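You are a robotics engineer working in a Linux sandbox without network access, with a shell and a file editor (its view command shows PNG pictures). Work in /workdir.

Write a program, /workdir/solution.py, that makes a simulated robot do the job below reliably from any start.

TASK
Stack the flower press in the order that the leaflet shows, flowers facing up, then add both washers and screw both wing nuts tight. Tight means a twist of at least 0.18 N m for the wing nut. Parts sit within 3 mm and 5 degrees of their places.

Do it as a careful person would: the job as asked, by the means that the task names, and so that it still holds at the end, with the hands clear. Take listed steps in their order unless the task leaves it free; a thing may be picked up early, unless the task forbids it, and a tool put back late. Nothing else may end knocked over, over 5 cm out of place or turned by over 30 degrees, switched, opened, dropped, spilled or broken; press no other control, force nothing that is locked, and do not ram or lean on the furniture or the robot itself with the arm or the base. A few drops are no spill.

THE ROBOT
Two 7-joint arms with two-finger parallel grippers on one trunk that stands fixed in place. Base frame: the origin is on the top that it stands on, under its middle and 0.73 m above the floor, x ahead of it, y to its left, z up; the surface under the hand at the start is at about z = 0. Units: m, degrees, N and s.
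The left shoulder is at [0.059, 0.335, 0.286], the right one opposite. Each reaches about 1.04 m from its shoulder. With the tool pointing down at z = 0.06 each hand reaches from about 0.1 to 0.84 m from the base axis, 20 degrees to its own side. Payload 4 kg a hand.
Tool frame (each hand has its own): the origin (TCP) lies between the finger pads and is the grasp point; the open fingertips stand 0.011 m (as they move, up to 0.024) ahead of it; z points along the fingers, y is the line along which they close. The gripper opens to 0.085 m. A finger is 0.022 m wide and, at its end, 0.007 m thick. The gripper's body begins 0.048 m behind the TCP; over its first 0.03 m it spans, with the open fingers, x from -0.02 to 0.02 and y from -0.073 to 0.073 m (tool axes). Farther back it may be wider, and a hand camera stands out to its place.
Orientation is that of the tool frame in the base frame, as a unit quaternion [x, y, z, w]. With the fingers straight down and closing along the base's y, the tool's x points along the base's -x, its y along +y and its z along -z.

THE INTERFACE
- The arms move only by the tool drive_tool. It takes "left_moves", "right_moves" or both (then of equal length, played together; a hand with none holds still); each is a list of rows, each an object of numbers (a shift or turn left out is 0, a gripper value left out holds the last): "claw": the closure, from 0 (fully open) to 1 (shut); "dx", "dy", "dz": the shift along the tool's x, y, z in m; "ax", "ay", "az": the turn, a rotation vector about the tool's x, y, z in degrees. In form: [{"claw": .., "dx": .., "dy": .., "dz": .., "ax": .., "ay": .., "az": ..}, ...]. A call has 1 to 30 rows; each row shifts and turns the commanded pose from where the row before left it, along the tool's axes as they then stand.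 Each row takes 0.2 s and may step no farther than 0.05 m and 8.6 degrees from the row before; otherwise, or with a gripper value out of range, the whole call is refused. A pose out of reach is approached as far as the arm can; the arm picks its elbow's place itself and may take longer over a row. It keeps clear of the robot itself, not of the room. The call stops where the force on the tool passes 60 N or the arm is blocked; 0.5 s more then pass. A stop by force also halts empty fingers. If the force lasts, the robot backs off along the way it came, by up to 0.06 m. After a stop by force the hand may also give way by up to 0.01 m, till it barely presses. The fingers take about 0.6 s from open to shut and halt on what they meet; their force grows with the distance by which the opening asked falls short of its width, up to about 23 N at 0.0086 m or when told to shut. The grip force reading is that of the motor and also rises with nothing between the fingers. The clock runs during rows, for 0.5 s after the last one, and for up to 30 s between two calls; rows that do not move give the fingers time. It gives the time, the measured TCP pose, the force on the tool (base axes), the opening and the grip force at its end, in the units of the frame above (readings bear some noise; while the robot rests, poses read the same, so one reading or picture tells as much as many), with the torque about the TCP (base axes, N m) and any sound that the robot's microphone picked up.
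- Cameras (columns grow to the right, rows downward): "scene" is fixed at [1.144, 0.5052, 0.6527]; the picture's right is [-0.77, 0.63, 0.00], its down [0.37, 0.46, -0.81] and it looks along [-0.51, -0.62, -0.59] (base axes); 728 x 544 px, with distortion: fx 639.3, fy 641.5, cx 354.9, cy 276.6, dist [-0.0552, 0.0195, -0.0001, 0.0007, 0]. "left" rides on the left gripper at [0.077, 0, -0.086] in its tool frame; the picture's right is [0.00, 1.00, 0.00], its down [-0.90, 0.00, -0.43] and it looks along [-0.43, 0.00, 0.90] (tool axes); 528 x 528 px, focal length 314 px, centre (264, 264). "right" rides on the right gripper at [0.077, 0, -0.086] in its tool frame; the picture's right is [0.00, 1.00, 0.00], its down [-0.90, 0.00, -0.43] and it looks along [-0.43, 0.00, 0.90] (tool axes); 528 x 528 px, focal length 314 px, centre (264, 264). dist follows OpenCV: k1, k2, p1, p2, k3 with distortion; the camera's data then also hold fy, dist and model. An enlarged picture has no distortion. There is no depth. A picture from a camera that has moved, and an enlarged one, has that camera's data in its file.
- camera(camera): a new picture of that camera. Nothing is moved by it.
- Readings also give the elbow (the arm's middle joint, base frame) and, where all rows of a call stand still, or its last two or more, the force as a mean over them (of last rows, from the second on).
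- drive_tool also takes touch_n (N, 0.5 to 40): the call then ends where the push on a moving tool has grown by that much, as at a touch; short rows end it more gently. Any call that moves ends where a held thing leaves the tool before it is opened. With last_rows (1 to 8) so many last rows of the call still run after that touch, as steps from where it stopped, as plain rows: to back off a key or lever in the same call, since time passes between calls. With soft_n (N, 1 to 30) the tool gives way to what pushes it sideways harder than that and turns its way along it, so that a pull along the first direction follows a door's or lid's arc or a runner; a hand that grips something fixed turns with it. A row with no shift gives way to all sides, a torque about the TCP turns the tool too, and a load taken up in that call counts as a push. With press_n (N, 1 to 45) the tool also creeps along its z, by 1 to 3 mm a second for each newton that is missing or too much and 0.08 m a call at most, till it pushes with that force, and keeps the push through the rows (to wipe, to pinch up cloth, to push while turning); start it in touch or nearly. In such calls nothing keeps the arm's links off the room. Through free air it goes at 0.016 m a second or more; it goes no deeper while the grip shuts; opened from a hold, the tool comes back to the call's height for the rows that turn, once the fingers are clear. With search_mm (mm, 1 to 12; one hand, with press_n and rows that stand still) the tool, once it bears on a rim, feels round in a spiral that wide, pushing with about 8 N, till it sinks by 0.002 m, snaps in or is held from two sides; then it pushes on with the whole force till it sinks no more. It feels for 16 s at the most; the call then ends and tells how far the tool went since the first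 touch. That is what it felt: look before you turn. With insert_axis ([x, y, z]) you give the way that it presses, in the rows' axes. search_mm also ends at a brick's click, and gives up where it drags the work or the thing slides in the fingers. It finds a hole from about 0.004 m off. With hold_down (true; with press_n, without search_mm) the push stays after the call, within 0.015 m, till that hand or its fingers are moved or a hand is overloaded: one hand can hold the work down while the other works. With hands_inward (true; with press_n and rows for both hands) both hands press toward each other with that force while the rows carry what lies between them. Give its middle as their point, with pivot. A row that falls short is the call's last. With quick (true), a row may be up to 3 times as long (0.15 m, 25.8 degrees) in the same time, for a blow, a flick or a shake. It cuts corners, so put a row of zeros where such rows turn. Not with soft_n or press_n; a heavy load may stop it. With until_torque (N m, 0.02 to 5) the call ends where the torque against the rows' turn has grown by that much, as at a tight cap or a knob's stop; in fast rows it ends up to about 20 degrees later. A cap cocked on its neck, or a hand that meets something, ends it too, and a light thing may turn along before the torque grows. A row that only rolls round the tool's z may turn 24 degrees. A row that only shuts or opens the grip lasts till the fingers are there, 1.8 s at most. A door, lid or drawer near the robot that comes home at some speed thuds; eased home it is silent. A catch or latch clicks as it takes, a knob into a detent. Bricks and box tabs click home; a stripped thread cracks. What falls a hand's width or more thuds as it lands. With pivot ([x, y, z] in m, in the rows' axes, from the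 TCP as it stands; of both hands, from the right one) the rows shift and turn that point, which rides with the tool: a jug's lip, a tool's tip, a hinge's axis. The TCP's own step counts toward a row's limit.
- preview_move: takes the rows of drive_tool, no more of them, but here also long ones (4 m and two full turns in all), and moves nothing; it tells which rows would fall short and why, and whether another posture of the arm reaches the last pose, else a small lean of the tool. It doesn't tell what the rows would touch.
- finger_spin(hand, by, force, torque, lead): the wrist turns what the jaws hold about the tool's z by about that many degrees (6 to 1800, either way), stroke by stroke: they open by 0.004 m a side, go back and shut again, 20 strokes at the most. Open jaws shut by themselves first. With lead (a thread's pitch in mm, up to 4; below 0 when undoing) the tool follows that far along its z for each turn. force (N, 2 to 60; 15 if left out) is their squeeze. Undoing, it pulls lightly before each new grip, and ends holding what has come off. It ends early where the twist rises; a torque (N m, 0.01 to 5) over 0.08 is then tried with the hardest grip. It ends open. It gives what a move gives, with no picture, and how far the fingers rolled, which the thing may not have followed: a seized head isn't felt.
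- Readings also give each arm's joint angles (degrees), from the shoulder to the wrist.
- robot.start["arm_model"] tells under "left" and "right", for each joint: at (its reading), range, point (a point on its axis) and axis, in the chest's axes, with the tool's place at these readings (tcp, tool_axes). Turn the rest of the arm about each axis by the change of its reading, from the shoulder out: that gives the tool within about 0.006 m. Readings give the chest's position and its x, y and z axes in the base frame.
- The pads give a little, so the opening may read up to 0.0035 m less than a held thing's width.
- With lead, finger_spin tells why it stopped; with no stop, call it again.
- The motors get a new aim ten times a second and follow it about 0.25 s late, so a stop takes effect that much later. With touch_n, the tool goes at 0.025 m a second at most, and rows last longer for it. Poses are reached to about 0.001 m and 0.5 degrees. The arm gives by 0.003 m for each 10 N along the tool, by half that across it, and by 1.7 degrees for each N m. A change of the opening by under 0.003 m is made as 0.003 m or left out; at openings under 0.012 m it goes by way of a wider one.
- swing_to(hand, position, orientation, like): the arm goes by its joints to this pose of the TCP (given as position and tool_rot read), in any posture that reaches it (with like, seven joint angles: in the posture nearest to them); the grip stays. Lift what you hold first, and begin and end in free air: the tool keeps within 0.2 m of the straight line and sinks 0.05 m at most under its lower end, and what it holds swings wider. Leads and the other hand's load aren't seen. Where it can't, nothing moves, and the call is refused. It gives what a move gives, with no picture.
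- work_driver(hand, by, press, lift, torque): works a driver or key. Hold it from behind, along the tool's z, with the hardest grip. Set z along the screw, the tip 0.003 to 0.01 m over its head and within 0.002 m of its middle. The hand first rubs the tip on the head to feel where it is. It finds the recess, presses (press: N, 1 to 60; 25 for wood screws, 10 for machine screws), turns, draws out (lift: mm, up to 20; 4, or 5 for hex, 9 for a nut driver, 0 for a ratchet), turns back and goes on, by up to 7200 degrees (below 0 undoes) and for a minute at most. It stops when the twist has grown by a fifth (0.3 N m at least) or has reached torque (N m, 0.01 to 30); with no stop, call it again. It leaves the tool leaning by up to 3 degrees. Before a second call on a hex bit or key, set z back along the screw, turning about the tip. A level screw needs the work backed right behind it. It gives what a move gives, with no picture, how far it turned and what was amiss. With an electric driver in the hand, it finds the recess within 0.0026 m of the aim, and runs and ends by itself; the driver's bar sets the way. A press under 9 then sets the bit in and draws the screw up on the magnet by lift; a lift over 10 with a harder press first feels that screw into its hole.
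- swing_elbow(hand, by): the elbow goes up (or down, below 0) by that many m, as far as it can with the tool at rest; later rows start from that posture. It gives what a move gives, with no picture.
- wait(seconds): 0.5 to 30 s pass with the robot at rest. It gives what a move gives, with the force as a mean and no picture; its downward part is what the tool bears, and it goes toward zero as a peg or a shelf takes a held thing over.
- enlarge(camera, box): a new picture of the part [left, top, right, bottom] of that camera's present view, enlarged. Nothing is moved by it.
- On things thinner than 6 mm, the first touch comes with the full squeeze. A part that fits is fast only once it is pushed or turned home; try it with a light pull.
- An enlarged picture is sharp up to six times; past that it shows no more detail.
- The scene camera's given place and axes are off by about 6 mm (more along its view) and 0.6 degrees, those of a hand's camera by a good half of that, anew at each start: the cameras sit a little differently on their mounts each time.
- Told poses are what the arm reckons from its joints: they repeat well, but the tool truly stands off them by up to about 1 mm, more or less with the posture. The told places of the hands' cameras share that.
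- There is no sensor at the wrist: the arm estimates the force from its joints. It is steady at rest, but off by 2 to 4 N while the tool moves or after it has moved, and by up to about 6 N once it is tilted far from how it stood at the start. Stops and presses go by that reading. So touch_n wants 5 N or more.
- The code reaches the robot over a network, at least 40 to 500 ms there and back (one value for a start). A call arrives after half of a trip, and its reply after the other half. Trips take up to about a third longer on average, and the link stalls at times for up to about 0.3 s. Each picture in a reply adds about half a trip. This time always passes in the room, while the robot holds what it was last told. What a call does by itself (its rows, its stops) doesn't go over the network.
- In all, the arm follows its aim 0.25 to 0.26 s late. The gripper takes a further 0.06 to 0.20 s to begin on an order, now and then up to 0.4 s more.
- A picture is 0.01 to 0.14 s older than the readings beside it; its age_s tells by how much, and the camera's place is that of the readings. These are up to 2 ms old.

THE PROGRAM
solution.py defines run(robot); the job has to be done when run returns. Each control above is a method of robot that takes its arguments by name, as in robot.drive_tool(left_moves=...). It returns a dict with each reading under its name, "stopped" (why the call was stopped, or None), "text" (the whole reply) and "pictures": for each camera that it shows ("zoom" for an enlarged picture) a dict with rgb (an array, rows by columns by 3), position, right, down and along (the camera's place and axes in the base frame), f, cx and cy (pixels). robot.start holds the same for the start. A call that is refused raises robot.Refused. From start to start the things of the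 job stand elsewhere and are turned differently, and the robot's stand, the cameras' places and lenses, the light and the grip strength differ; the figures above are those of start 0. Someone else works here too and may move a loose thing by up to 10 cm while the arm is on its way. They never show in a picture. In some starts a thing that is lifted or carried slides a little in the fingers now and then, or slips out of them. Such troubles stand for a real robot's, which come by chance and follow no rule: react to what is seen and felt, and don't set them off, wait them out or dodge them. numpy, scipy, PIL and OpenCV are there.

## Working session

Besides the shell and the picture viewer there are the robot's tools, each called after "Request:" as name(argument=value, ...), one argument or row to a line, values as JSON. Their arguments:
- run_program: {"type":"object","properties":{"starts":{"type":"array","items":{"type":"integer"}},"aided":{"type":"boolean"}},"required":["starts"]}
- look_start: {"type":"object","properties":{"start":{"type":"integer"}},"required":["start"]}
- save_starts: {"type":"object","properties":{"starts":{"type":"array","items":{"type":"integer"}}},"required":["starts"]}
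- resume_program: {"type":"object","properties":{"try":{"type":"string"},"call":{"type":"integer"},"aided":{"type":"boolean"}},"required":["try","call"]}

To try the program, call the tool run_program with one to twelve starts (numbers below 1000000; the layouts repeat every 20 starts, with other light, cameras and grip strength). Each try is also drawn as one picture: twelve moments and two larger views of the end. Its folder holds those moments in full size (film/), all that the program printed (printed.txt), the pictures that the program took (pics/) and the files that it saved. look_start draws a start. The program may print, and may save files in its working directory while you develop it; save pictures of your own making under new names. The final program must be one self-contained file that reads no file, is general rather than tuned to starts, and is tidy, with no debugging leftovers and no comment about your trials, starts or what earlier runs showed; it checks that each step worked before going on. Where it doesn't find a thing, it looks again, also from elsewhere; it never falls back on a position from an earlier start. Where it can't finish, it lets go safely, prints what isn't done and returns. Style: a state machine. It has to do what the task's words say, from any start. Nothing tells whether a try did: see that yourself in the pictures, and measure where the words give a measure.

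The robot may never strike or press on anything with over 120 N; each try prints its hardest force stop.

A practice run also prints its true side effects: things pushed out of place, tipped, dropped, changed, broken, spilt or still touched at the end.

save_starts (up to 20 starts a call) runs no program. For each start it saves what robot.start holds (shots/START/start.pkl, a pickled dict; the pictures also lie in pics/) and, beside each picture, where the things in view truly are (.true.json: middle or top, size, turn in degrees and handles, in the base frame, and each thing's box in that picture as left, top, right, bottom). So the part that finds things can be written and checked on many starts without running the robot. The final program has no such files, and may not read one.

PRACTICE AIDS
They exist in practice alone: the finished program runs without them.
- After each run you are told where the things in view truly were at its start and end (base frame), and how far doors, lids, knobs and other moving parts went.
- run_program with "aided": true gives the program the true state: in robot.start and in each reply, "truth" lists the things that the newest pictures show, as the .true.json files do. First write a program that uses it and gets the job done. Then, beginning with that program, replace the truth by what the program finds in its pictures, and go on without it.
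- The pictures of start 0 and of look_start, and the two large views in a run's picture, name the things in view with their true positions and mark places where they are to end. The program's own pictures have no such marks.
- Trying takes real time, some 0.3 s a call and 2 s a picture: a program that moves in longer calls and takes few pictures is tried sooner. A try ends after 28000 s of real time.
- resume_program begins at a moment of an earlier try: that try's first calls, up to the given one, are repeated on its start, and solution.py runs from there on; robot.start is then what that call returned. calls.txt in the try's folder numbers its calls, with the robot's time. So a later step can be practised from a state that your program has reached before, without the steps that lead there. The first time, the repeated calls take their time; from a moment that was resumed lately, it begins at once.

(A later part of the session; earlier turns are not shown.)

```bash
cd /workdir && cat dev/p4*.py
```

```text
# ---------------------------------------------------------------- the arms
#
# A pose is (x, y, z, azimuth, lean). The fingers always close along a level line. The
# azimuth is the side on which the hand's camera stands; a positive lean tips the fingers
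# toward that side, which brings the camera on top.

CARRY_Z = 0.116
HIGH_Z = 0.37
FULL_OPENING = 0.085
ARM_REACH = 0.716
JOINT_MARGIN = np.array([10, 10, 10, 6, 10, 6, 14])
ELBOW_SWIVEL = 15.0
LINK_RADIUS = 0.062
ARM_STIFFNESS = 1650.0


def hand_spheres(opening):
    """Spheres (x, y, z, radius) in the tool frame: two for the fingertips, then hand, camera and wrist."""
    pairs = [(0, opening / 2 + 0.003, 0.010, 0.012), (0, 0.012 + 0.39 * opening, -0.035, 0.020),
             (0, 0.041 + 0.13 * opening, -0.065, 0.022), (0.06, 0.028, -0.14, 0.030)]
    single = [(0, 0, -0.105, 0.043), (0, 0, -0.15, 0.045), (0, 0, -0.2, 0.045), (0, 0, -0.25, 0.046),
              (0, 0, -0.31, 0.052), (-0.035, 0, -0.092, 0.024), (0.08, 0, -0.095, 0.024)]
    return np.array([(x, side * y, z, r) for x, y, z, r in pairs for side in (1, -1)] + single)


def tool_axes(azimuth, lean):
    side, a = heading(np.asarray(azimuth, float)), np.radians(np.asarray(lean, float))[..., None]
    x, z = side * np.cos(a) + UP * np.sin(a), side * np.sin(a) - UP * np.cos(a)
    return np.stack([x, np.cross(z, x), z], axis=-1)


def tool_frame(pose):
    return rigid(tool_axes(pose[3], pose[4]), pose[:3])


def pose_of(frame):
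    azimuth = bearing(np.cross(UP, frame[:3, 1]))
    return np.array([*frame[:3, 3], azimuth, np.degrees(np.arctan2(frame[:3, 2] @ heading(azimuth), -frame[2, 2]))])


def pose_with(point_in_tool, place, azimuth, lean=0.0):
    """The pose that brings a point of the tool frame to a place."""
    return np.array([*(place - tool_axes(azimuth, lean) @ point_in_tool), azimuth, lean])


def moved(pose, shift):
    return pose + np.array([*shift, 0.0, 0.0])


def raised(pose, z):
    return moved(pose, UP * (z - pose[2]))


def between(waypoints, stride=0.047, turn=8.3):
    """Poses at even steps along straight lines through the waypoints."""
    poses = [waypoints[0]]
    for a, b in zip(waypoints, waypoints[1:]):
        count = np.ceil(max(np.linalg.norm((b - a)[:3]) / stride, np.linalg.norm((b - a)[3:]) / turn, 1))
        poses += list(np.linspace(a, b, int(count) + 1)[1:])
    return np.array(poses)


@dataclass
class Load:
    """A part in a hand: the part as it lay, and its frame in the tool frame."""
    part: Part
    frame: np.ndarray


class Room:
    """What the arms have to keep clear of."""

    def __init__(self):
        self.board = self.leaflet = self.press = None
        self.stack_top = BOARD_Z + THICKNESS["base"]
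        self.post_radius, self.post_top = BOLT_RADIUS, BOLT_TOP_Z

    def on_press(self, z, turn=0.0):
        """A level frame over the middle of the press."""
        return self.press @ level_frame(UP * (z - BOARD_Z), turn)

    def press_bodies(self):
        """Corners of the stack and of the two bolts with what sits on them."""
        stack = box_corners(*np.outer(PLATE_SIZE, (0.5, -0.5)), (BOARD_Z, self.stack_top))
        post = np.vstack([ring(self.post_radius, 12, z)[0] for z in (self.stack_top, self.post_top)])
        return [apply(self.on_press(0.0), body) for body in (stack, post + (HOLE_X, 0, 0), post - (HOLE_X, 0, 0))]

    def floor_under(self, point):
        """Height of the stack, the board or the table, whichever is next below a point."""
        if self.press is not None and point[2] > self.stack_top and self.to_press(at_height(point, BOARD_Z)) == 0:
            return self.stack_top
        return BOARD_Z if board_margin(self.board, point) > 0 else 0.001

    def to_press(self, points):
        x, y, z = np.moveaxis(np.abs(apply(invert(self.on_press(0.0)), points)), -1, 0)
        stack = np.maximum([x - PLATE_SIZE[0] / 2, y - PLATE_SIZE[1] / 2, z - self.stack_top], 0.0)
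        post = np.maximum([np.hypot(x - HOLE_X, y) - self.post_radius, z - self.post_top], 0.0)
        return np.minimum(np.linalg.norm(stack, axis=0), np.linalg.norm(post, axis=0))

    def to_leaflet(self, points):
        if self.leaflet is None:
            return np.ones(points.shape[:-1])
        x, y, z = np.moveaxis(apply(invert(self.leaflet), points), -1, 0)
        face, top = z * np.cos(LEAFLET_SLOPE) - y * np.sin(LEAFLET_SLOPE), LEAFLET_SIZE[1] * np.sin(LEAFLET_SLOPE)
        return np.max([face, z - top, np.abs(x) - LEAFLET_SIZE[0] / 2, y - 0.2], axis=0)

    def to_work(self, points):
        """Distance to the board with its parts, the press, and whatever lies beyond the board's ends."""
        floor = np.full(points.shape[:-1], RAIL_Z + 0.004)
        if self.board is not None:
            along = np.abs(apply(invert(self.board), points)[..., 0])
            floor += np.clip(2 * (along - BOARD_SIZE[0] / 2), 0.0, 0.1)
        above = points[..., 2] - floor
        return above if self.press is None else np.minimum(above, self.to_press(points))


class Arm:
    """One arm with its gripper and camera."""

    def __init__(self, robot, side, room):
        self.robot, self.side, self.room = robot, side, room
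        self.reading = robot.start
        self.outward = 1.0 if side == "left" else -1.0
        model, chest = robot.start["arm_model"][side], np.array(robot.start["chest position"])
        self.shoulder, elbow, wrist = np.array(model["point"])[[1, 3, 5]] + chest
        tcp, axes = model["tcp"] + chest, np.array(model["tool_axes"]).T
        self.lengths = np.linalg.norm([elbow - self.shoulder, wrist - elbow, tcp - wrist], axis=1)
        self.limits = np.array(model["range"], float)
        self.aim = self.frame
        self.lens = View(robot.start["pictures"][side])
        self.camera_in_tool = invert(rigid(axes, self.frame[:3, 3])) @ self.lens.told
        self.mount = self.load = None
        self.parked = False

    # -- readings

    def read(self, name):
        return self.reading[f"{self.side}_{name}"]

    @property
    def frame(self):
        return rigid(Rotation.from_quat(self.read("tool_rot")).as_matrix(), self.read("position"))

    @property
    def pose(self):
        return pose_of(self.frame)

    @property
    def opening(self):
        return self.read("gripper_width")

    # -- reach

    def _joint_angles(self, elbow, wrist, axes):
        """The turn about each joint's axis, from the axis before it to the one after it."""
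        upper, fore, hand = unit(elbow - self.shoulder), unit(wrist - elbow), axes[..., 2]
        up = np.broadcast_to(UP, upper.shape)
        chain = np.stack([np.broadcast_to(heading(0.0), upper.shape), up, unit(np.cross(up, upper)), upper,
                          unit(np.cross(upper, fore)), fore, unit(np.cross(fore, hand)), hand, axes[..., 0]], axis=-2)
        before, axis, after = chain[..., :-2, :], chain[..., 1:-1, :], chain[..., 2:, :]
        turns = np.degrees(np.arctan2((np.cross(before, after) * axis).sum(-1), (before * after).sum(-1)))
        out = self.outward
        return wrap(turns * [-out, 1, out, 1, out, 1, out] + [90 * out, 0, 0, 0, 0, 0, -90 * out])

    def posture(self, poses, swivel=ELBOW_SWIVEL):
        """Joint angles, elbow and wrist for poses, with the elbow swung outward by `swivel`."""
        axes = tool_axes(poses[..., 3], poses[..., 4])
        wrist = poses[..., :3] - self.lengths[2] * axes[..., 2]
        span = np.linalg.norm(wrist - self.shoulder, axis=-1, keepdims=True)
        line = (wrist - self.shoulder) / span
        ahead = (self.lengths[0] ** 2 - self.lengths[1] ** 2 + span ** 2) / (2 * span)
        top = unit(UP - line[..., 2:] * line)
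        sideways = top * np.cos(np.radians(swivel)) + self.outward * np.cross(top, line) * np.sin(np.radians(swivel))
        elbow = self.shoulder + ahead * line + np.sqrt(np.maximum(self.lengths[0] ** 2 - ahead ** 2, 1e-6)) * sideways
        return self._joint_angles(elbow, wrist, axes), elbow, wrist

    def body(self, poses, opening):
        """Spheres around the hand and the links for each pose: their centres and their radii."""
        _, elbow, wrist = self.posture(poses)
        spheres = hand_spheres(opening)
        hand = poses[:, None, :3] + np.einsum("nij,kj->nki", tool_axes(poses[:, 3], poses[:, 4]), spheres[:, :3])
        links = np.stack([a + t * (b - a) for a, b in ((self.shoulder, elbow), (elbow, wrist))
                          for t in np.linspace(0.25, 1, 6)], axis=1)
        return np.concatenate([hand, links], axis=1), np.concatenate([spheres[:, 3], np.full(links.shape[1], LINK_RADIUS)])

    def ease(self, poses, opening=FULL_OPENING):
        """How comfortably the arm takes each pose: below 0 it cannot, from 1 on it has room to spare."""
        poses = np.atleast_2d(poses)
        joints, _, wrist = self.posture(poses)
        slack = np.minimum(joints - self.limits[:, 0], self.limits[:, 1] - joints) - JOINT_MARGIN
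        centres, radii = self.body(poses, opening)
        return np.min([slack.min(-1) / 20, (np.abs(joints[:, 5]) - 18) / 20,
                       (ARM_REACH - np.linalg.norm(wrist - self.shoulder, axis=-1)) / 0.03,
                       ((self.room.to_work(centres) - radii)[:, 2:].min(-1) - 0.002) / 0.012,
                       ((self.room.to_leaflet(centres) - radii).min(-1) - 0.004) / 0.025], axis=0)

    def route(self, start, goal):
        """Waypoints from one raised pose to another that keep within the joints' ranges and well clear of things."""
        least = min(0.0, *self.ease([start, goal])) - 0.15
        turn = wrap(goal[3] - start[3])
        best, best_cost = None, np.inf
        for azimuth in start[3] + np.array([turn, turn - np.copysign(360, turn)]):
            end = np.array([*goal[:3], azimuth, goal[4]])
            ways = [[]]
            for z, share_of_way, share_of_turn in itertools.product((0.2, HIGH_Z), (0.5, 0.2, 0.8, 0, 1), (0.5, 0, 1)):
                via = raised(start + share_of_way * (end - start), z)
                via[3:] = start[3] + share_of_turn * (azimuth - start[3]), 0.0
                inward = at_height(self.shoulder - via[:3], 0.0)
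                via = moved(via, unit(inward) * max(np.linalg.norm(inward) - (0.66 if z < HIGH_Z else 0.57), 0))
                ways += [[via], [via, raised(end, max(z, end[2]))], [raised(start, max(z, start[2])), via]]
            for way in ways:
                poses = between([start, *way, end])
                if len(poses) >= best_cost:
                    continue
                ease = self.ease(poses)
                sweep = (self.room.to_leaflet(poses[:, :3]) - 0.075) / 0.04
                from_ends = np.minimum(np.arange(len(poses)), np.arange(len(poses))[::-1])
                comfort = np.minimum(ease + 0.15 * from_ends * (from_ends < 4), 1.0)
                cost = len(poses) + 10 * (1 - comfort.min()) + 40 * np.maximum(1 - sweep, 0).max()
                if ease.min() >= least and sweep.min() >= min(0.0, sweep[0], sweep[-1]) - 0.1 and cost < best_cost:
                    best, best_cost = [*way, end], cost
        if best is None:
            raise Setback(f"no clear way for the {self.side} arm")
        return best

    # -- motion: rows_* give rows and carry the aim along, play runs them

    def rows_to(self, *waypoints, stride=0.047):
        start = pose_of(self.aim)
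        start[3] = waypoints[0][3] + wrap(start[3] - waypoints[0][3])
        rows = []
        for pose in between([start, *waypoints], stride)[1:]:
            step = invert(self.aim) @ tool_frame(pose)
            shift, turn = step[:3, 3].round(4), Rotation.from_matrix(step[:3, :3]).as_rotvec(degrees=True).round(1)
            rows.append(dict(zip(("dx", "dy", "dz", "ax", "ay", "az"), [*shift.tolist(), *turn.tolist()])))
            self.aim = self.aim @ nudge([*shift, *np.radians(turn)])
        return rows

    def rows_roll(self, angle, step=22.5):
        """A turn about the tool's own axis, clockwise as seen from the wrist."""
        count = max(int(np.ceil(abs(angle) / step - 1e-6)), 1)
        self.aim = self.aim @ level_frame(0 * UP, angle)
        return count * [{"az": float(angle / count)}]

    def rows_advance(self, distance):
        self.aim = self.aim @ level_frame(distance * UP, 0.0)
        return [{"dz": float(distance)}]

    @staticmethod
    def rows_open(*openings):
        return [{"claw": float(np.clip(1 - opening / FULL_OPENING, 0, 1))} for opening in openings]

    def play(self, rows, **options):
        """Run rows; True if they all ran."""
        for first in range(0, len(rows), 30):
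            try:
                self.reading = self.robot.drive_tool(**{f"{self.side}_moves": rows[first:first + 30]}, **options)
            except self.robot.Refused as refusal:
                self.aim = self.frame
                raise Setback(f"a move was refused: {refusal}") from refusal
            stop = self.reading["stopped"] or ""
            if stop:
                rep(self, 'stop')
                self.aim = self.frame
            if self.load and (self.opening < 0.0015 or "left the tool" in stop):
                kind, self.load = self.load.part.kind, None
                raise Setback(f"the {kind} slipped out of the fingers")
            if stop:
                return False
        return True

    def move(self, pose, stride=0.04, **options):
        """Go straight to a pose nearby; True unless a touch ended the move."""
        self.parked = False
        done = self.play(self.rows_to(pose, stride=stride), **options)
        if np.linalg.norm(self.frame[:3, 3] - self.aim[:3, 3]) > 0.012:
            self.aim = self.frame
            raise Setback(f"the {self.side} arm fell short")
        return done

    def rise(self, z=CARRY_Z):
        pose = pose_of(self.aim)
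        if pose[2] < z - 0.004:
            self.move(raised(pose, z))

    def close_in(self, pose, heights=(0.010, 0.004, 0.0)):
        """Come down to a pose in steps, taking out what the joints' friction leaves over; gives the pose aimed at."""
        trim = np.zeros(5)
        for height in (*heights, 0.0, 0.0):
            goal = moved(pose, height * UP)
            self.move(goal + trim)
            miss = goal - self.pose
            miss[3] = wrap(miss[3])
            if height == 0 and np.linalg.norm(miss[:2]) < 0.00045:
                break
            trim += 0.8 * miss
        return pose_of(self.aim)

    def travel(self, goal, opening=None):
        """Go to a raised pose by a clear way; the fingers may be set to an opening meanwhile."""
        self.rise()
        self.parked = False
        start = pose_of(self.aim)
        rows = self.rows_to(start, *self.route(start, goal))[1:]
        if opening is not None:
            rows = [{**rows[0], **self.rows_open(opening)[0]}, *rows[1:], *(3 - len(rows)) * [{}]]
        self.play(rows)
        miss = invert(tool_frame(goal)) @ self.frame
        if np.linalg.norm(miss[:3, 3]) > 0.006 or Rotation.from_matrix(miss[:3, :3]).magnitude() > 0.04:
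            self.aim = self.frame
            raise Setback(f"the {self.side} arm fell short")

    def park(self, swing=False):
        """Wait high up at the robot's side, in the posture that the plans assume."""
        if self.parked:
            return
        spot = at_height(self.shoulder + 0.43 * heading(42 * self.outward), HIGH_Z)
        poses = np.array([(*spot, azimuth, 0.0) for azimuth in range(0, 360, 10)])
        pose = poses[np.abs(self.posture(poses)[0][:, 6] - np.clip(self.read("joint angles")[6], -80, 80)).argmin()]
        joints = self.posture(pose)[0]
        if swing:
            self.move(raised(self.pose, HIGH_Z))
        else:
            self.travel(pose)
        if np.abs(joints - self.read("joint angles")).max() > 45 or gap(self.pose, spot) > 0.02:
            quaternion = Rotation.from_matrix(tool_axes(*pose[3:])).as_quat()
            self.reading = self.robot.swing_to(hand=self.side, position=spot.tolist(), orientation=quaternion.tolist(),
                                               like=joints.tolist())
            self.aim = tool_frame(pose)
        self.parked = True

    def bear_down(self, force):
        """Press along the tool with about this force; the aim stays that deep until it is taken back."""
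        for _ in range(4):
            missing = force - self.read("ft_force")[2]
            if missing > 0.15 * force:
                self.play(self.rows_advance(min(missing / ARM_STIFFNESS, 0.012)))

    # -- the fingers

    def grasp(self, part, least, most):
        """Shut the fingers on a part and check its width."""
        self.play(self.rows_open(0.0))
        rep(self, 'grasp')
        if not least < self.opening < most:
            raise Setback(f"the fingers missed the {part.kind}")
        self.load = Load(part, invert(self.frame) @ part.frame)

    def lift(self):
        """Raise the load gently and straight up, higher if it hangs aslant."""
        pose, part = pose_of(self.aim), self.load.part
        dip = max(part.centre[2] - part.corners()[:, 2].min() - 0.015, 0.0)
        self.play(self.rows_to(moved(pose, 0.01 * UP), stride=0.005)
                  + self.rows_to(raised(pose, max(pose[2] + 0.03, CARRY_Z + dip)), stride=0.04))

    def release(self, opening, z):
        """Take any push off, open the fingers and draw back up to a height."""
        self.load = None
        pose = pose_of(self.aim)
        rows = self.rows_to(raised(pose, self.pose[2])) if self.pose[2] > pose[2] + 0.002 else []
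        self.play(rows + self.rows_open(opening))
        self.rise(z)

    # -- the camera

    def _view(self, picture):
        view = View(picture, self.mount)
        view.tool = view.told @ invert(self.camera_in_tool)
        inner, tip = self.opening / 2, fingertip_reach(self.opening)
        bodies = [box_corners((-0.022, 0.022), (-0.05, 0.05), (-0.07, -0.046))]
        for side in (1, -1):
            bodies.append(box_corners((-0.013, 0.013), side * np.array([inner - 0.0015, inner + 0.012]), (-0.02, tip + 0.002)))
            bodies.append(np.vstack([box_corners((-0.02, 0.02), side * np.array([inner - 0.002, inner + 0.028]), [tip - 0.03]),
                                     box_corners((-0.02, 0.02), side * np.array([min(inner, 0.015), 0.08]), [-0.06])]))
        return view.without(*[apply(view.tool, corners) for corners in bodies])

    def look(self):
        return self._view(self.robot.camera(camera=self.side)["pictures"][self.side])

    def look_closely(self, points, margin):
        """An enlarged picture of the part of the view around these points."""
        self.lens.told = self.frame @ self.camera_in_tool
        box = box_around(self.lens, points, margin)
        return self._view(self.robot.enlarge(camera=self.side, box=box)["pictures"]["zoom"])


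def box_around(view, points, margin):
    points = np.atleast_2d(points)
    pixels = view.project(points)
    low, high = pixels.min(0), pixels.max(0)
    half = (high - low) / 2 + margin * view.pixels_per_metre(points.mean(0))
    half = np.clip((half / view.size).max(), 1 / 12, 0.5) * view.size
    centre = np.clip((low + high) / 2, half, view.size - half)
    return [int(round(n)) for n in (*(centre - half), *(centre + half))]
```

```bash
cd /workdir && sed -n 1,420p dev/p5*.py
```

```text
# ---------------------------------------------------------------- grips

LEANS = (0, 10, -10, 20, -18, 28, 36, 44)
PLATE_OPENING = 0.070
WASHER_OPENING = 0.034
NUT_OPENING = 0.042
HUB_OPENING = 0.028
HUB_WIDTHS = (0.011, 0.0148)


@dataclass
class Plan:
    """One way for an arm to do a step: the poses that it has to take, and what comes after it."""
    arm: Arm
    poses: list
    opening: float
    cost: float = 0.0
    part: Part = None
    then: object = None


def pose_for(in_hand, goal):
    """The pose that brings a frame which rides with the tool as near as can be to a goal frame."""
    azimuth, lean = pose_of(goal @ invert(in_hand))[3:]
    return pose_with(in_hand[:3, 3], goal[:3, 3], azimuth, lean)


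def lean_to_level(in_hand):
    """The lean at which the z axis of a frame that rides with the tool points up."""
    return float(np.degrees(np.arctan2(in_hand[0, 2], -in_hand[2, 2])))


def over(pose):
    return raised(pose, max(CARRY_Z, pose[2] + 0.06))


def pinch(place, lowest, width, azimuth, lean=0.0):
    """The pose that brings the fingertips, closed to a width, to a place but no lower than a height."""
    z = max(place[2], lowest + 0.009 * abs(np.sin(np.radians(lean))))
    return pose_with((0, 0, fingertip_reach(width)), at_height(place, z), azimuth, lean)


def finger_prints(pose, opening, width):
    """Points that the fingertips sweep as they close from an opening to a width."""
    ys = np.linspace(width / 2 + 0.003, opening / 2 + 0.007, 4)
    return apply(tool_frame(pose), box_corners(np.linspace(-0.011, 0.011, 5), [*ys, *-ys], [fingertip_reach(width)]))


def plate_grip(plate, floor, azimuth, lean, offset=0.0, overhang=0.0045):
    """The pose in which the fingertips take a plate by its long edges and reach a little below it."""
    thickness = THICKNESS[plate.kind]
    spare = np.clip(plate.centre[2] - thickness - floor - 0.0045, -0.0005, 0.0025)
    place = apply(plate.frame, (offset, 0, -min(thickness + overhang, 0.0095)))
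    return pinch(place, floor + spare, PLATE_SIZE[1], azimuth, lean)


def press_viewpoints(centre, azimuth, lean, asides=(0.07, -0.07), depths=(0.10, 0.085)):
    """Poses from which the camera sees both bolts past the fingers and what they hold."""
    poses = np.array([pose_with((0.045 + 0.0005 * min(lean, 0), aside, depth), at_height(centre, BOLT_TOP_Z), azimuth, lean)
                      for aside in asides for depth in depths])
    poses[:, 2] = np.maximum(poses[:, 2], CARRY_Z)
    return poses


def bolt_poses(top, point_in_tool, azimuth, lean):
    """The pose from which a held point and a bolt's top are both seen, and the one that joins them."""
    viewpoint = pose_with(np.add(point_in_tool, (0.028, 0, 0)), top + 0.02 * UP, azimuth, lean)
    return [raised(viewpoint, max(viewpoint[2], CARRY_Z)), pose_with(point_in_tool, top, azimuth, lean)]


# ---------------------------------------------------------------- the job

STROKE_STEP = 22.5
HOLDING_FORCE = 28.0
TIGHT_OPENING = 0.0155
MOST_SETBACKS = 10
MOST_STATES = 120


class Job:
    """The state machine. Each state is a method that does one thing, checks it, and gives the next state."""

    def __init__(self, robot):
        self.robot, self.room = robot, Room()
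        self.arms = [Arm(robot, side, self.room) for side in ("left", "right")]
        self.arm, self.to_calibrate = self.arms[1], list(self.arms)
        self.overview = None
        self.steps, self.done = [], 0
        self.loose, self.vacated, self.nutted = [], [], set()
        self.search_places = [0.0, 0.22, -0.22]
        self.mishap = None
        self.setbacks = self.states_run = 0
        self.random, self.whim = np.random.default_rng(0), np.zeros(4)

    def run(self, state):
        while state is not None:
            note_state(self, state)
            try:
                state = state()
            except (Setback, self.robot.Refused) as setback:
                print(f"Setback: {setback}.")
                self.setbacks += 1
                self.whim = self.random.normal(0.0, 0.1 * min(self.setbacks, 3), 4)
                state = self.recover
            self.states_run += 1
            if state is not None and (self.setbacks > MOST_SETBACKS or self.states_run > MOST_STATES):
                state = self.finish

    # -- progress: a step is a kind of part and, for washers and nuts, the bolt (1 or -1) that it goes on

    @property
    def wanted(self):
        return self.steps[self.done][0]

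    @property
    def end(self):
        return self.steps[self.done][1]

    @property
    def stacked(self):
        return ["base"] + [kind for kind, _ in self.steps[:self.done] if kind in KIT]

    @property
    def bolt(self):
        return bolt_top(self.room.press, self.end)

    @property
    def seat(self):
        """Height of a washer's top on the lid, where a nut comes to rest."""
        return self.room.stack_top + WASHER_THICKNESS

    def step_done(self):
        self.room.stack_top += THICKNESS.get(self.wanted, 0.0)
        self.done += 1
        self.setbacks = self.states_run = 0
        self.mishap, self.whim = None, np.zeros(4)
        note('STEP DONE', self.done, dump(self))
        return self.next_step

    # -- choosing and moving

    def best(self, plans, least_ease=-0.3):
        """The plan that an arm takes best, and its merit. After a setback a whim favours other ways than before."""
        best, best_merit = None, -np.inf
        for plan in sorted(plans, key=lambda plan: plan.cost):
            azimuth, lean = plan.poses[0][3:]
            cost = plan.cost + self.whim @ (plan.arm.outward, *heading(azimuth)[:2], lean / 30)
            cost += 0.06 * (plan.arm is not self.arm) + abs(wrap(azimuth - plan.arm.pose[3])) / 4000
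            if 0.7 - cost > best_merit:
                ease = plan.arm.ease(plan.poses, plan.opening).min()
                merit = min(ease, 0.7) - cost - 3.0 * (ease < 0)
                if ease > least_ease and merit > best_merit:
                    best, best_merit = plan, merit
        return best, best_merit

    def choose(self, plans):
        plan, merit = self.best(plans)
        if plan is None:
            raise Setback("no arm can get there")
        note('plan', plan.arm.side, plan.poses[0], merit)
        return plan

    def go(self, plan):
        """Take a plan's first pose, with the other arm out of the way."""
        self.arm = plan.arm
        for other in self.arms:
            if other is not self.arm:
                other.park()
        self.arm.travel(plan.poses[0], None if self.arm.load else plan.opening)
        return plan

    def look_over(self, spot):
        """A picture of the ground around a spot."""
        across, middle = bearing(self.room.board[:3, 1]), self.room.board[:3, 3]
        plans = [Plan(arm, [pose_with((0, 0, 0.25), at_height(spot + pull * (middle - spot), BOARD_Z), across + turn, lean)],
                      FULL_OPENING, abs(wrap(turn, 180)) / 200 + lean / 100 + 2 * pull)
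                 for arm, turn, lean, pull in itertools.product(self.arms, range(0, 360, 30), (0, 12, 25), (0, 0.25, 0.5))]
        return self.go(self.choose(plans)).arm.look()

    # -- keeping track of the parts

    def in_stock(self):
        return [part for part in self.loose if part.kind == self.wanted]

    def cover_of(self, plate):
        return next((other for other in self.loose
                     if other is not plate and other.kind == plate.under and plate.overlap(other, 0.004)[0] > 0), None)

    def stack_overlap(self, plate):
        return plate.overlap(Part("base", self.room.press), 0.01)[0]

    def plates_in(self, view, spot, size):
        levels = (0.018, 0.027) + ((0.011, 0.04, 0.055, 0.07, 0.085) if self.setbacks else ())
        return [plate for plate in measure_plates(view, spot, size, levels, self.room.board)
                if plate.kind != "base" and not (plate.kind == self.stacked[-1] and self.stack_overlap(plate) > 0.7)]

    def small_parts_in(self, view, spot, size):
        """Loose washers or nuts, whichever are wanted, on the board and on the lid."""
        finder, z = (find_nuts, BOARD_Z) if self.wanted == "nut" else (find_washers, RAIL_Z)
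        stack, *posts = self.room.press_bodies()
        found = finder(view.without(stack, *posts), level_frame(at_height(spot, z), 0.0), (size, size))
        if not self.setbacks:
            return [part for part in found if board_margin(self.room.board, part.centre) > 0]
        on_lid = finder(view, self.room.on_press(self.room.stack_top), PLATE_SIZE)
        return found + [part for part in on_lid if min(gap(part.centre, bolt_top(self.room.press, end)) for end in (1, -1)) > 0.011]

    def take_stock(self, view, spot, size):
        """Note the loose parts of the sort now wanted that a picture shows around a spot."""
        found = (self.plates_in if self.wanted in KIT else self.small_parts_in)(view, spot, size)
        for part in found:
            part.view = view
        self.loose = found + [old for old in self.loose
                              if not any(new.kind == old.kind and gap(new.centre, old.centre) < 0.02 for new in found)]
        note('stock', stock_text(found))
        return found

    def approach(self, plan, tolerance):
        """Go over a part and look at it again; gives it as it lies now, or None if it is no longer there."""
        old = self.go(plan).part
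        self.loose.remove(old)
        for part in self.take_stock(self.arm.look(), old.centre, 0.26):
            if part.kind == old.kind and gap(part.centre, old.centre) < tolerance:
                return part
        self.mishap = old.centre
        return None

    def ground_around(self, part):
        """How much room there is at points beside a part, as a function."""
        if part.view is None:
            return self.room.to_press
        ground = Ground(part.view.without(part.corners(0.002), *self.room.press_bodies()), self.room.board)
        return lambda points: np.minimum(ground.clearance(points), self.room.to_press(points) - 0.003)

    def pick_up(self, part, least, most):
        self.arm.grasp(part, least, most)
        self.loose.remove(part)
        self.arm.lift()

    def sight_bolts(self, view):
        """Update the press's place from both bolts; gives the sightings (view, end, pixel)."""
        sightings, tops = [], []
        for end in (1, -1):
            guess = bolt_top(self.room.press, end)
            zoom = self.arm.look_closely(guess, 0.016)
            tops.append(find_bolt(zoom, guess, 0.010) if view.sees(guess)[0] else None)
            if tops[-1] is None:
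                raise Setback("the bolts are not in sight")
            sightings.append((zoom, end, zoom.project(tops[-1])))
        if abs(gap(*tops) - 2 * HOLE_X) > (0.008 if self.arm.mount is None else 0.0025):
            raise Setback("what was seen are not the two bolts")
        note('bolts', (press_between(tops) - self.room.press)[:2, 3] * 1000, gap(*tops) * 1000, bearing(tops[0] - tops[1]))
        self.room.press = press_between(tops)
        return sightings

    def sight_bolt(self, zoom):
        """Update the place of the bolt now worked on; False if the picture does not show its top."""
        top = find_bolt(zoom, self.bolt, 0.009)
        if top is not None:
            note('bolt', (top - self.bolt)[:2] * 1000)
            self.room.press = translated(self.room.press, top - self.bolt)
        return top is not None

    # -- states: getting ready

    def next_step(self):
        if not self.steps:
            return self.find_workplace
        if self.to_calibrate:
            return self.locate_press
        if self.done == len(self.steps):
            return self.finish
        if self.wanted == "nut" and self.end in self.nutted:
            return self.revisit_press
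        if not self.in_stock():
            return self.search
        return {"washer": self.take_washer, "nut": self.take_nut}.get(self.wanted, self.take_plate)

    def find_workplace(self):
        """Find the board and the leaflet from the fixed camera or, failing that, from a raised hand."""
        for arm in self.arms:
            arm.park(swing=True)
        if self.setbacks % 3 == 2:
            self.arm.travel(np.array([0.5, 0.1 * self.arm.outward, 0.4, 0.0, 15.0]))
            self.overview = self.arm.look()
        else:
            self.overview = View(self.robot.camera(camera="scene")["pictures"]["scene"])
        self.room.board = find_board(self.overview)
        self.room.leaflet = find_leaflet(self.overview, self.room.board)
        if self.setbacks % 3 == 1:
            corners = apply(leaflet_sheet(self.room.leaflet), rectangle_outline(LEAFLET_SIZE)[0])
            zoom = self.robot.enlarge(camera="scene", box=box_around(self.overview, corners, 0.02))["pictures"]["zoom"]
            self.plan_steps(read_order(View(zoom), self.room.leaflet))
            return self.next_step
        return self.read_leaflet

    def read_leaflet(self):
        """Read the leaflet from close by, and correct by its place what was found from afar."""
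        leaflet = self.room.leaflet
        plans = [Plan(arm, [np.array([*apply(leaflet, (0, 0.065, z)), bearing(-leaflet[:3, 1]), lean])], FULL_OPENING, abs(lean) / 50)
                 for arm, z, lean in itertools.product(self.arms, (0.37, 0.4), (0, -8, 8))]
        view = self.go(self.choose(plans)).arm.look()
        leaflet, support = fit_leaflet(view, leaflet, (0.03, 0.03, 0.004, 0.005, 0.005, 0.03), (0.04, 0.025, 0.012, 0.004))
        note('leaflet', (leaflet - self.room.leaflet)[:3, 3] * 1000, leaflet[:3, 3], bearing(leaflet[:3, 0]), support)
        if support < 0.7:
            raise Setback("the leaflet is not in sight")
        order = read_order(view, leaflet)
        seen, _ = fit_leaflet(self.overview, self.room.leaflet, (0.03, 0.03, 0.03, 0.012, 0.012, 0.012), (0.005, 0.003))
        self.overview.mount = invert(self.overview.told) @ leaflet @ invert(seen) @ self.overview.frame
        self.room.board, self.room.leaflet = find_board(self.overview), leaflet
        note('board', self.room.board[:3, 3], bearing(self.room.board[:3, 0]), order)
        self.plan_steps(order)
        return self.next_step

    def plan_steps(self, order):
        """The first nut comes up again at the end, since tightening the second may have eased it."""
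        self.steps = [(kind, 0) for kind in order] + [("washer", 1), ("washer", -1), ("nut", 1), ("nut", -1), ("nut", 1)]

    def locate_press(self):
        """Find the press by the plate that is on top of it."""
        known = self.room.board if self.room.press is None else self.room.press
        view = self.look_over(known[:3, 3])
        tops = [plate for plate in measure_plates(view, known[:3, 3], 0.45, [self.room.stack_top], self.room.board)
                if plate.kind == self.stacked[-1]
                and abs(plate.centre[2] - self.room.stack_top) < (0.009 if self.arm.mount is None else 0.004)]
        if tops:
            top, yaw = min(tops, key=lambda plate: gap(plate.centre, known[:3, 3])), bearing(known[:3, 0])
            self.room.press = level_frame(at_height(top.centre, BOARD_Z), yaw + wrap(top.yaw - yaw, 180))
            note('press', top.centre, top.yaw)
        if self.room.press is not None:
            self.take_stock(view, known[:3, 3], 0.5)
            if self.wanted in KIT and any(self.stack_overlap(plate) > 0 for plate in self.in_stock()) and not self.to_calibrate:
                return self.take_plate
        if not tops:
            raise Setback("the press is not in sight")
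        return self.calibrate if self.to_calibrate else self.revisit_press

    def calibrate(self):
        """Find where a hand's camera sits by looking at the bolts from several sides."""
        arm = self.arm if self.arm in self.to_calibrate else self.to_calibrate[0]
        centre, along = self.room.press[:3, 3], bearing(self.room.press[:3, 0])
        plans = []
        for turn, depth in zip((0, 90, 180, 270), 2 * (0.11, 0.07)):
            plans.append(self.best([Plan(arm, press_viewpoints(centre, along + turn + slack, lean, [0.0], [depth]), FULL_OPENING,
                                         abs(lean) / 100 + abs(slack) / 400)
                                    for slack in (0, 25, -25) for lean in LEANS], 0.0)[0])
        plans = sorted(filter(None, plans), key=lambda plan: arm.posture(plan.poses[0])[0][6])
        if len(plans) >= 2 and self.setbacks < MOST_SETBACKS - 3:
            sightings = []
            for plan in plans[::1 if arm.read("joint angles")[6] < 0 else -1]:
                sightings += self.sight_bolts(self.go(plan).arm.look())
            mount, press, miss = fit_mount(sightings, self.room.press)
            note('calibrated', arm.side, mount[:3, 3] * 1000, np.degrees(cv2.Rodrigues(mount[:3, :3])[0].ravel()), miss * 1000, len(sightings), press[:2, 3], bearing(press[:3, 0]))
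            if miss > 0.001:
                raise Setback("the sightings of the bolts do not agree")
            arm.mount, self.room.press = mount, press
        self.to_calibrate.remove(arm)
        return self.calibrate if self.to_calibrate else self.next_step

    def search(self):
        """Look over the board, part by part, until the wanted part is found."""
        aside = (0.0, 0.0, -0.13, 0.1)[self.setbacks % 4]
        for look in range(0 if self.mishap is not None else 1, 4):
            if look:
                self.search_places.append(self.search_places.pop(0))
            spot = apply(self.room.board, (self.search_places[0] * (1 + 3 * abs(aside)), aside, 0)) if look else self.mishap
            self.take_stock(self.look_over(spot), spot, 0.5)
            self.mishap = None
            if self.in_stock():
                return self.next_step
        lid = next((part for part in self.loose if part.kind == "lid"), None)
        if lid is None or self.setbacks % 3:
            raise Setback(f"no {self.wanted} is in sight")
        self.loose.append(Part(self.wanted, translated(lid.frame, -THICKNESS["lid"] * UP), under="lid"))
        return self.take_plate

    # -- states: the plates

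    def stack_goals(self, kind):
        """Where a plate goes on the press, as (frame, cost); the prints are all to point one way."""
        top = self.room.stack_top + THICKNESS[kind]
        either_way = kind == "spacer" or not set(self.stacked) & set(FLOWERS)
        return [(self.room.on_press(top), 0.0), (self.room.on_press(top, 180.0), 0.0 if either_way else 2.0)]

    def rail_goals(self, kind):
        """Free places on the rails, as (frame, cost); best are those from which the press is easily reached."""
        goals = []
        for place in self.vacated:
            plate = Part(kind, translated(place, THICKNESS[kind] * UP))
            if not any(other.kind in KIT and plate.overlap(other, 0.02)[0] > 0 for other in self.loose):
                for turn in (0.0, 180.0):
                    turned = Part(kind, plate.frame @ level_frame(0 * UP, turn))
                    goals.append((turned.frame, min(0.7 - self.best(self.stacking_plans(turned))[1], 6.0)))
        return goals

    def carrying_plans(self, plate, goals, then):
        floor = self.room.floor_under(plate.centre)
        for arm, side, lean in itertools.product(self.arms, (0, 180), LEANS):
            grip = plate_grip(plate, floor, plate.yaw + side, lean)
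            for goal, cost in goals:
                laid = pose_for(invert(tool_frame(grip)) @ plate.frame, goal)
                yield Plan(arm, [over(grip), grip, moved(laid, 0.005 * UP), raised(laid, CARRY_Z)], PLATE_OPENING,
                           cost + abs(lean) / 60 + 0.1 * (lean < 0), plate, then)

    def stacking_plans(self, plate):
        """A plate that lies on or against the press goes before others of its kind."""
        for plan in self.carrying_plans(plate, self.stack_goals(plate.kind), self.thread_plate):
            if plan.arm.mount is not None:
                viewpoints = press_viewpoints(self.room.press[:3, 3], *plan.poses[2][3:])
                plan.poses.append(viewpoints[plan.arm.ease(viewpoints, PLATE_OPENING).argmax()])
                plan.cost -= 5.0 * (self.stack_overlap(plate) > 0)
                yield plan

    def take_plate(self):
        """Take the next plate, or first one that lies on it; one that is far from the press is laid nearer."""
        plans = [plan for plate in self.in_stock() if not self.cover_of(plate) for plan in self.stacking_plans(plate)]
        if self.best(plans)[1] < -1.0:
            for plate in self.in_stock():
                plate = self.cover_of(plate) or plate
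                plans += self.carrying_plans(plate, [(goal, cost + 1.0) for goal, cost in self.rail_goals(plate.kind)], self.put_down)
        plan = self.choose(plans)
```

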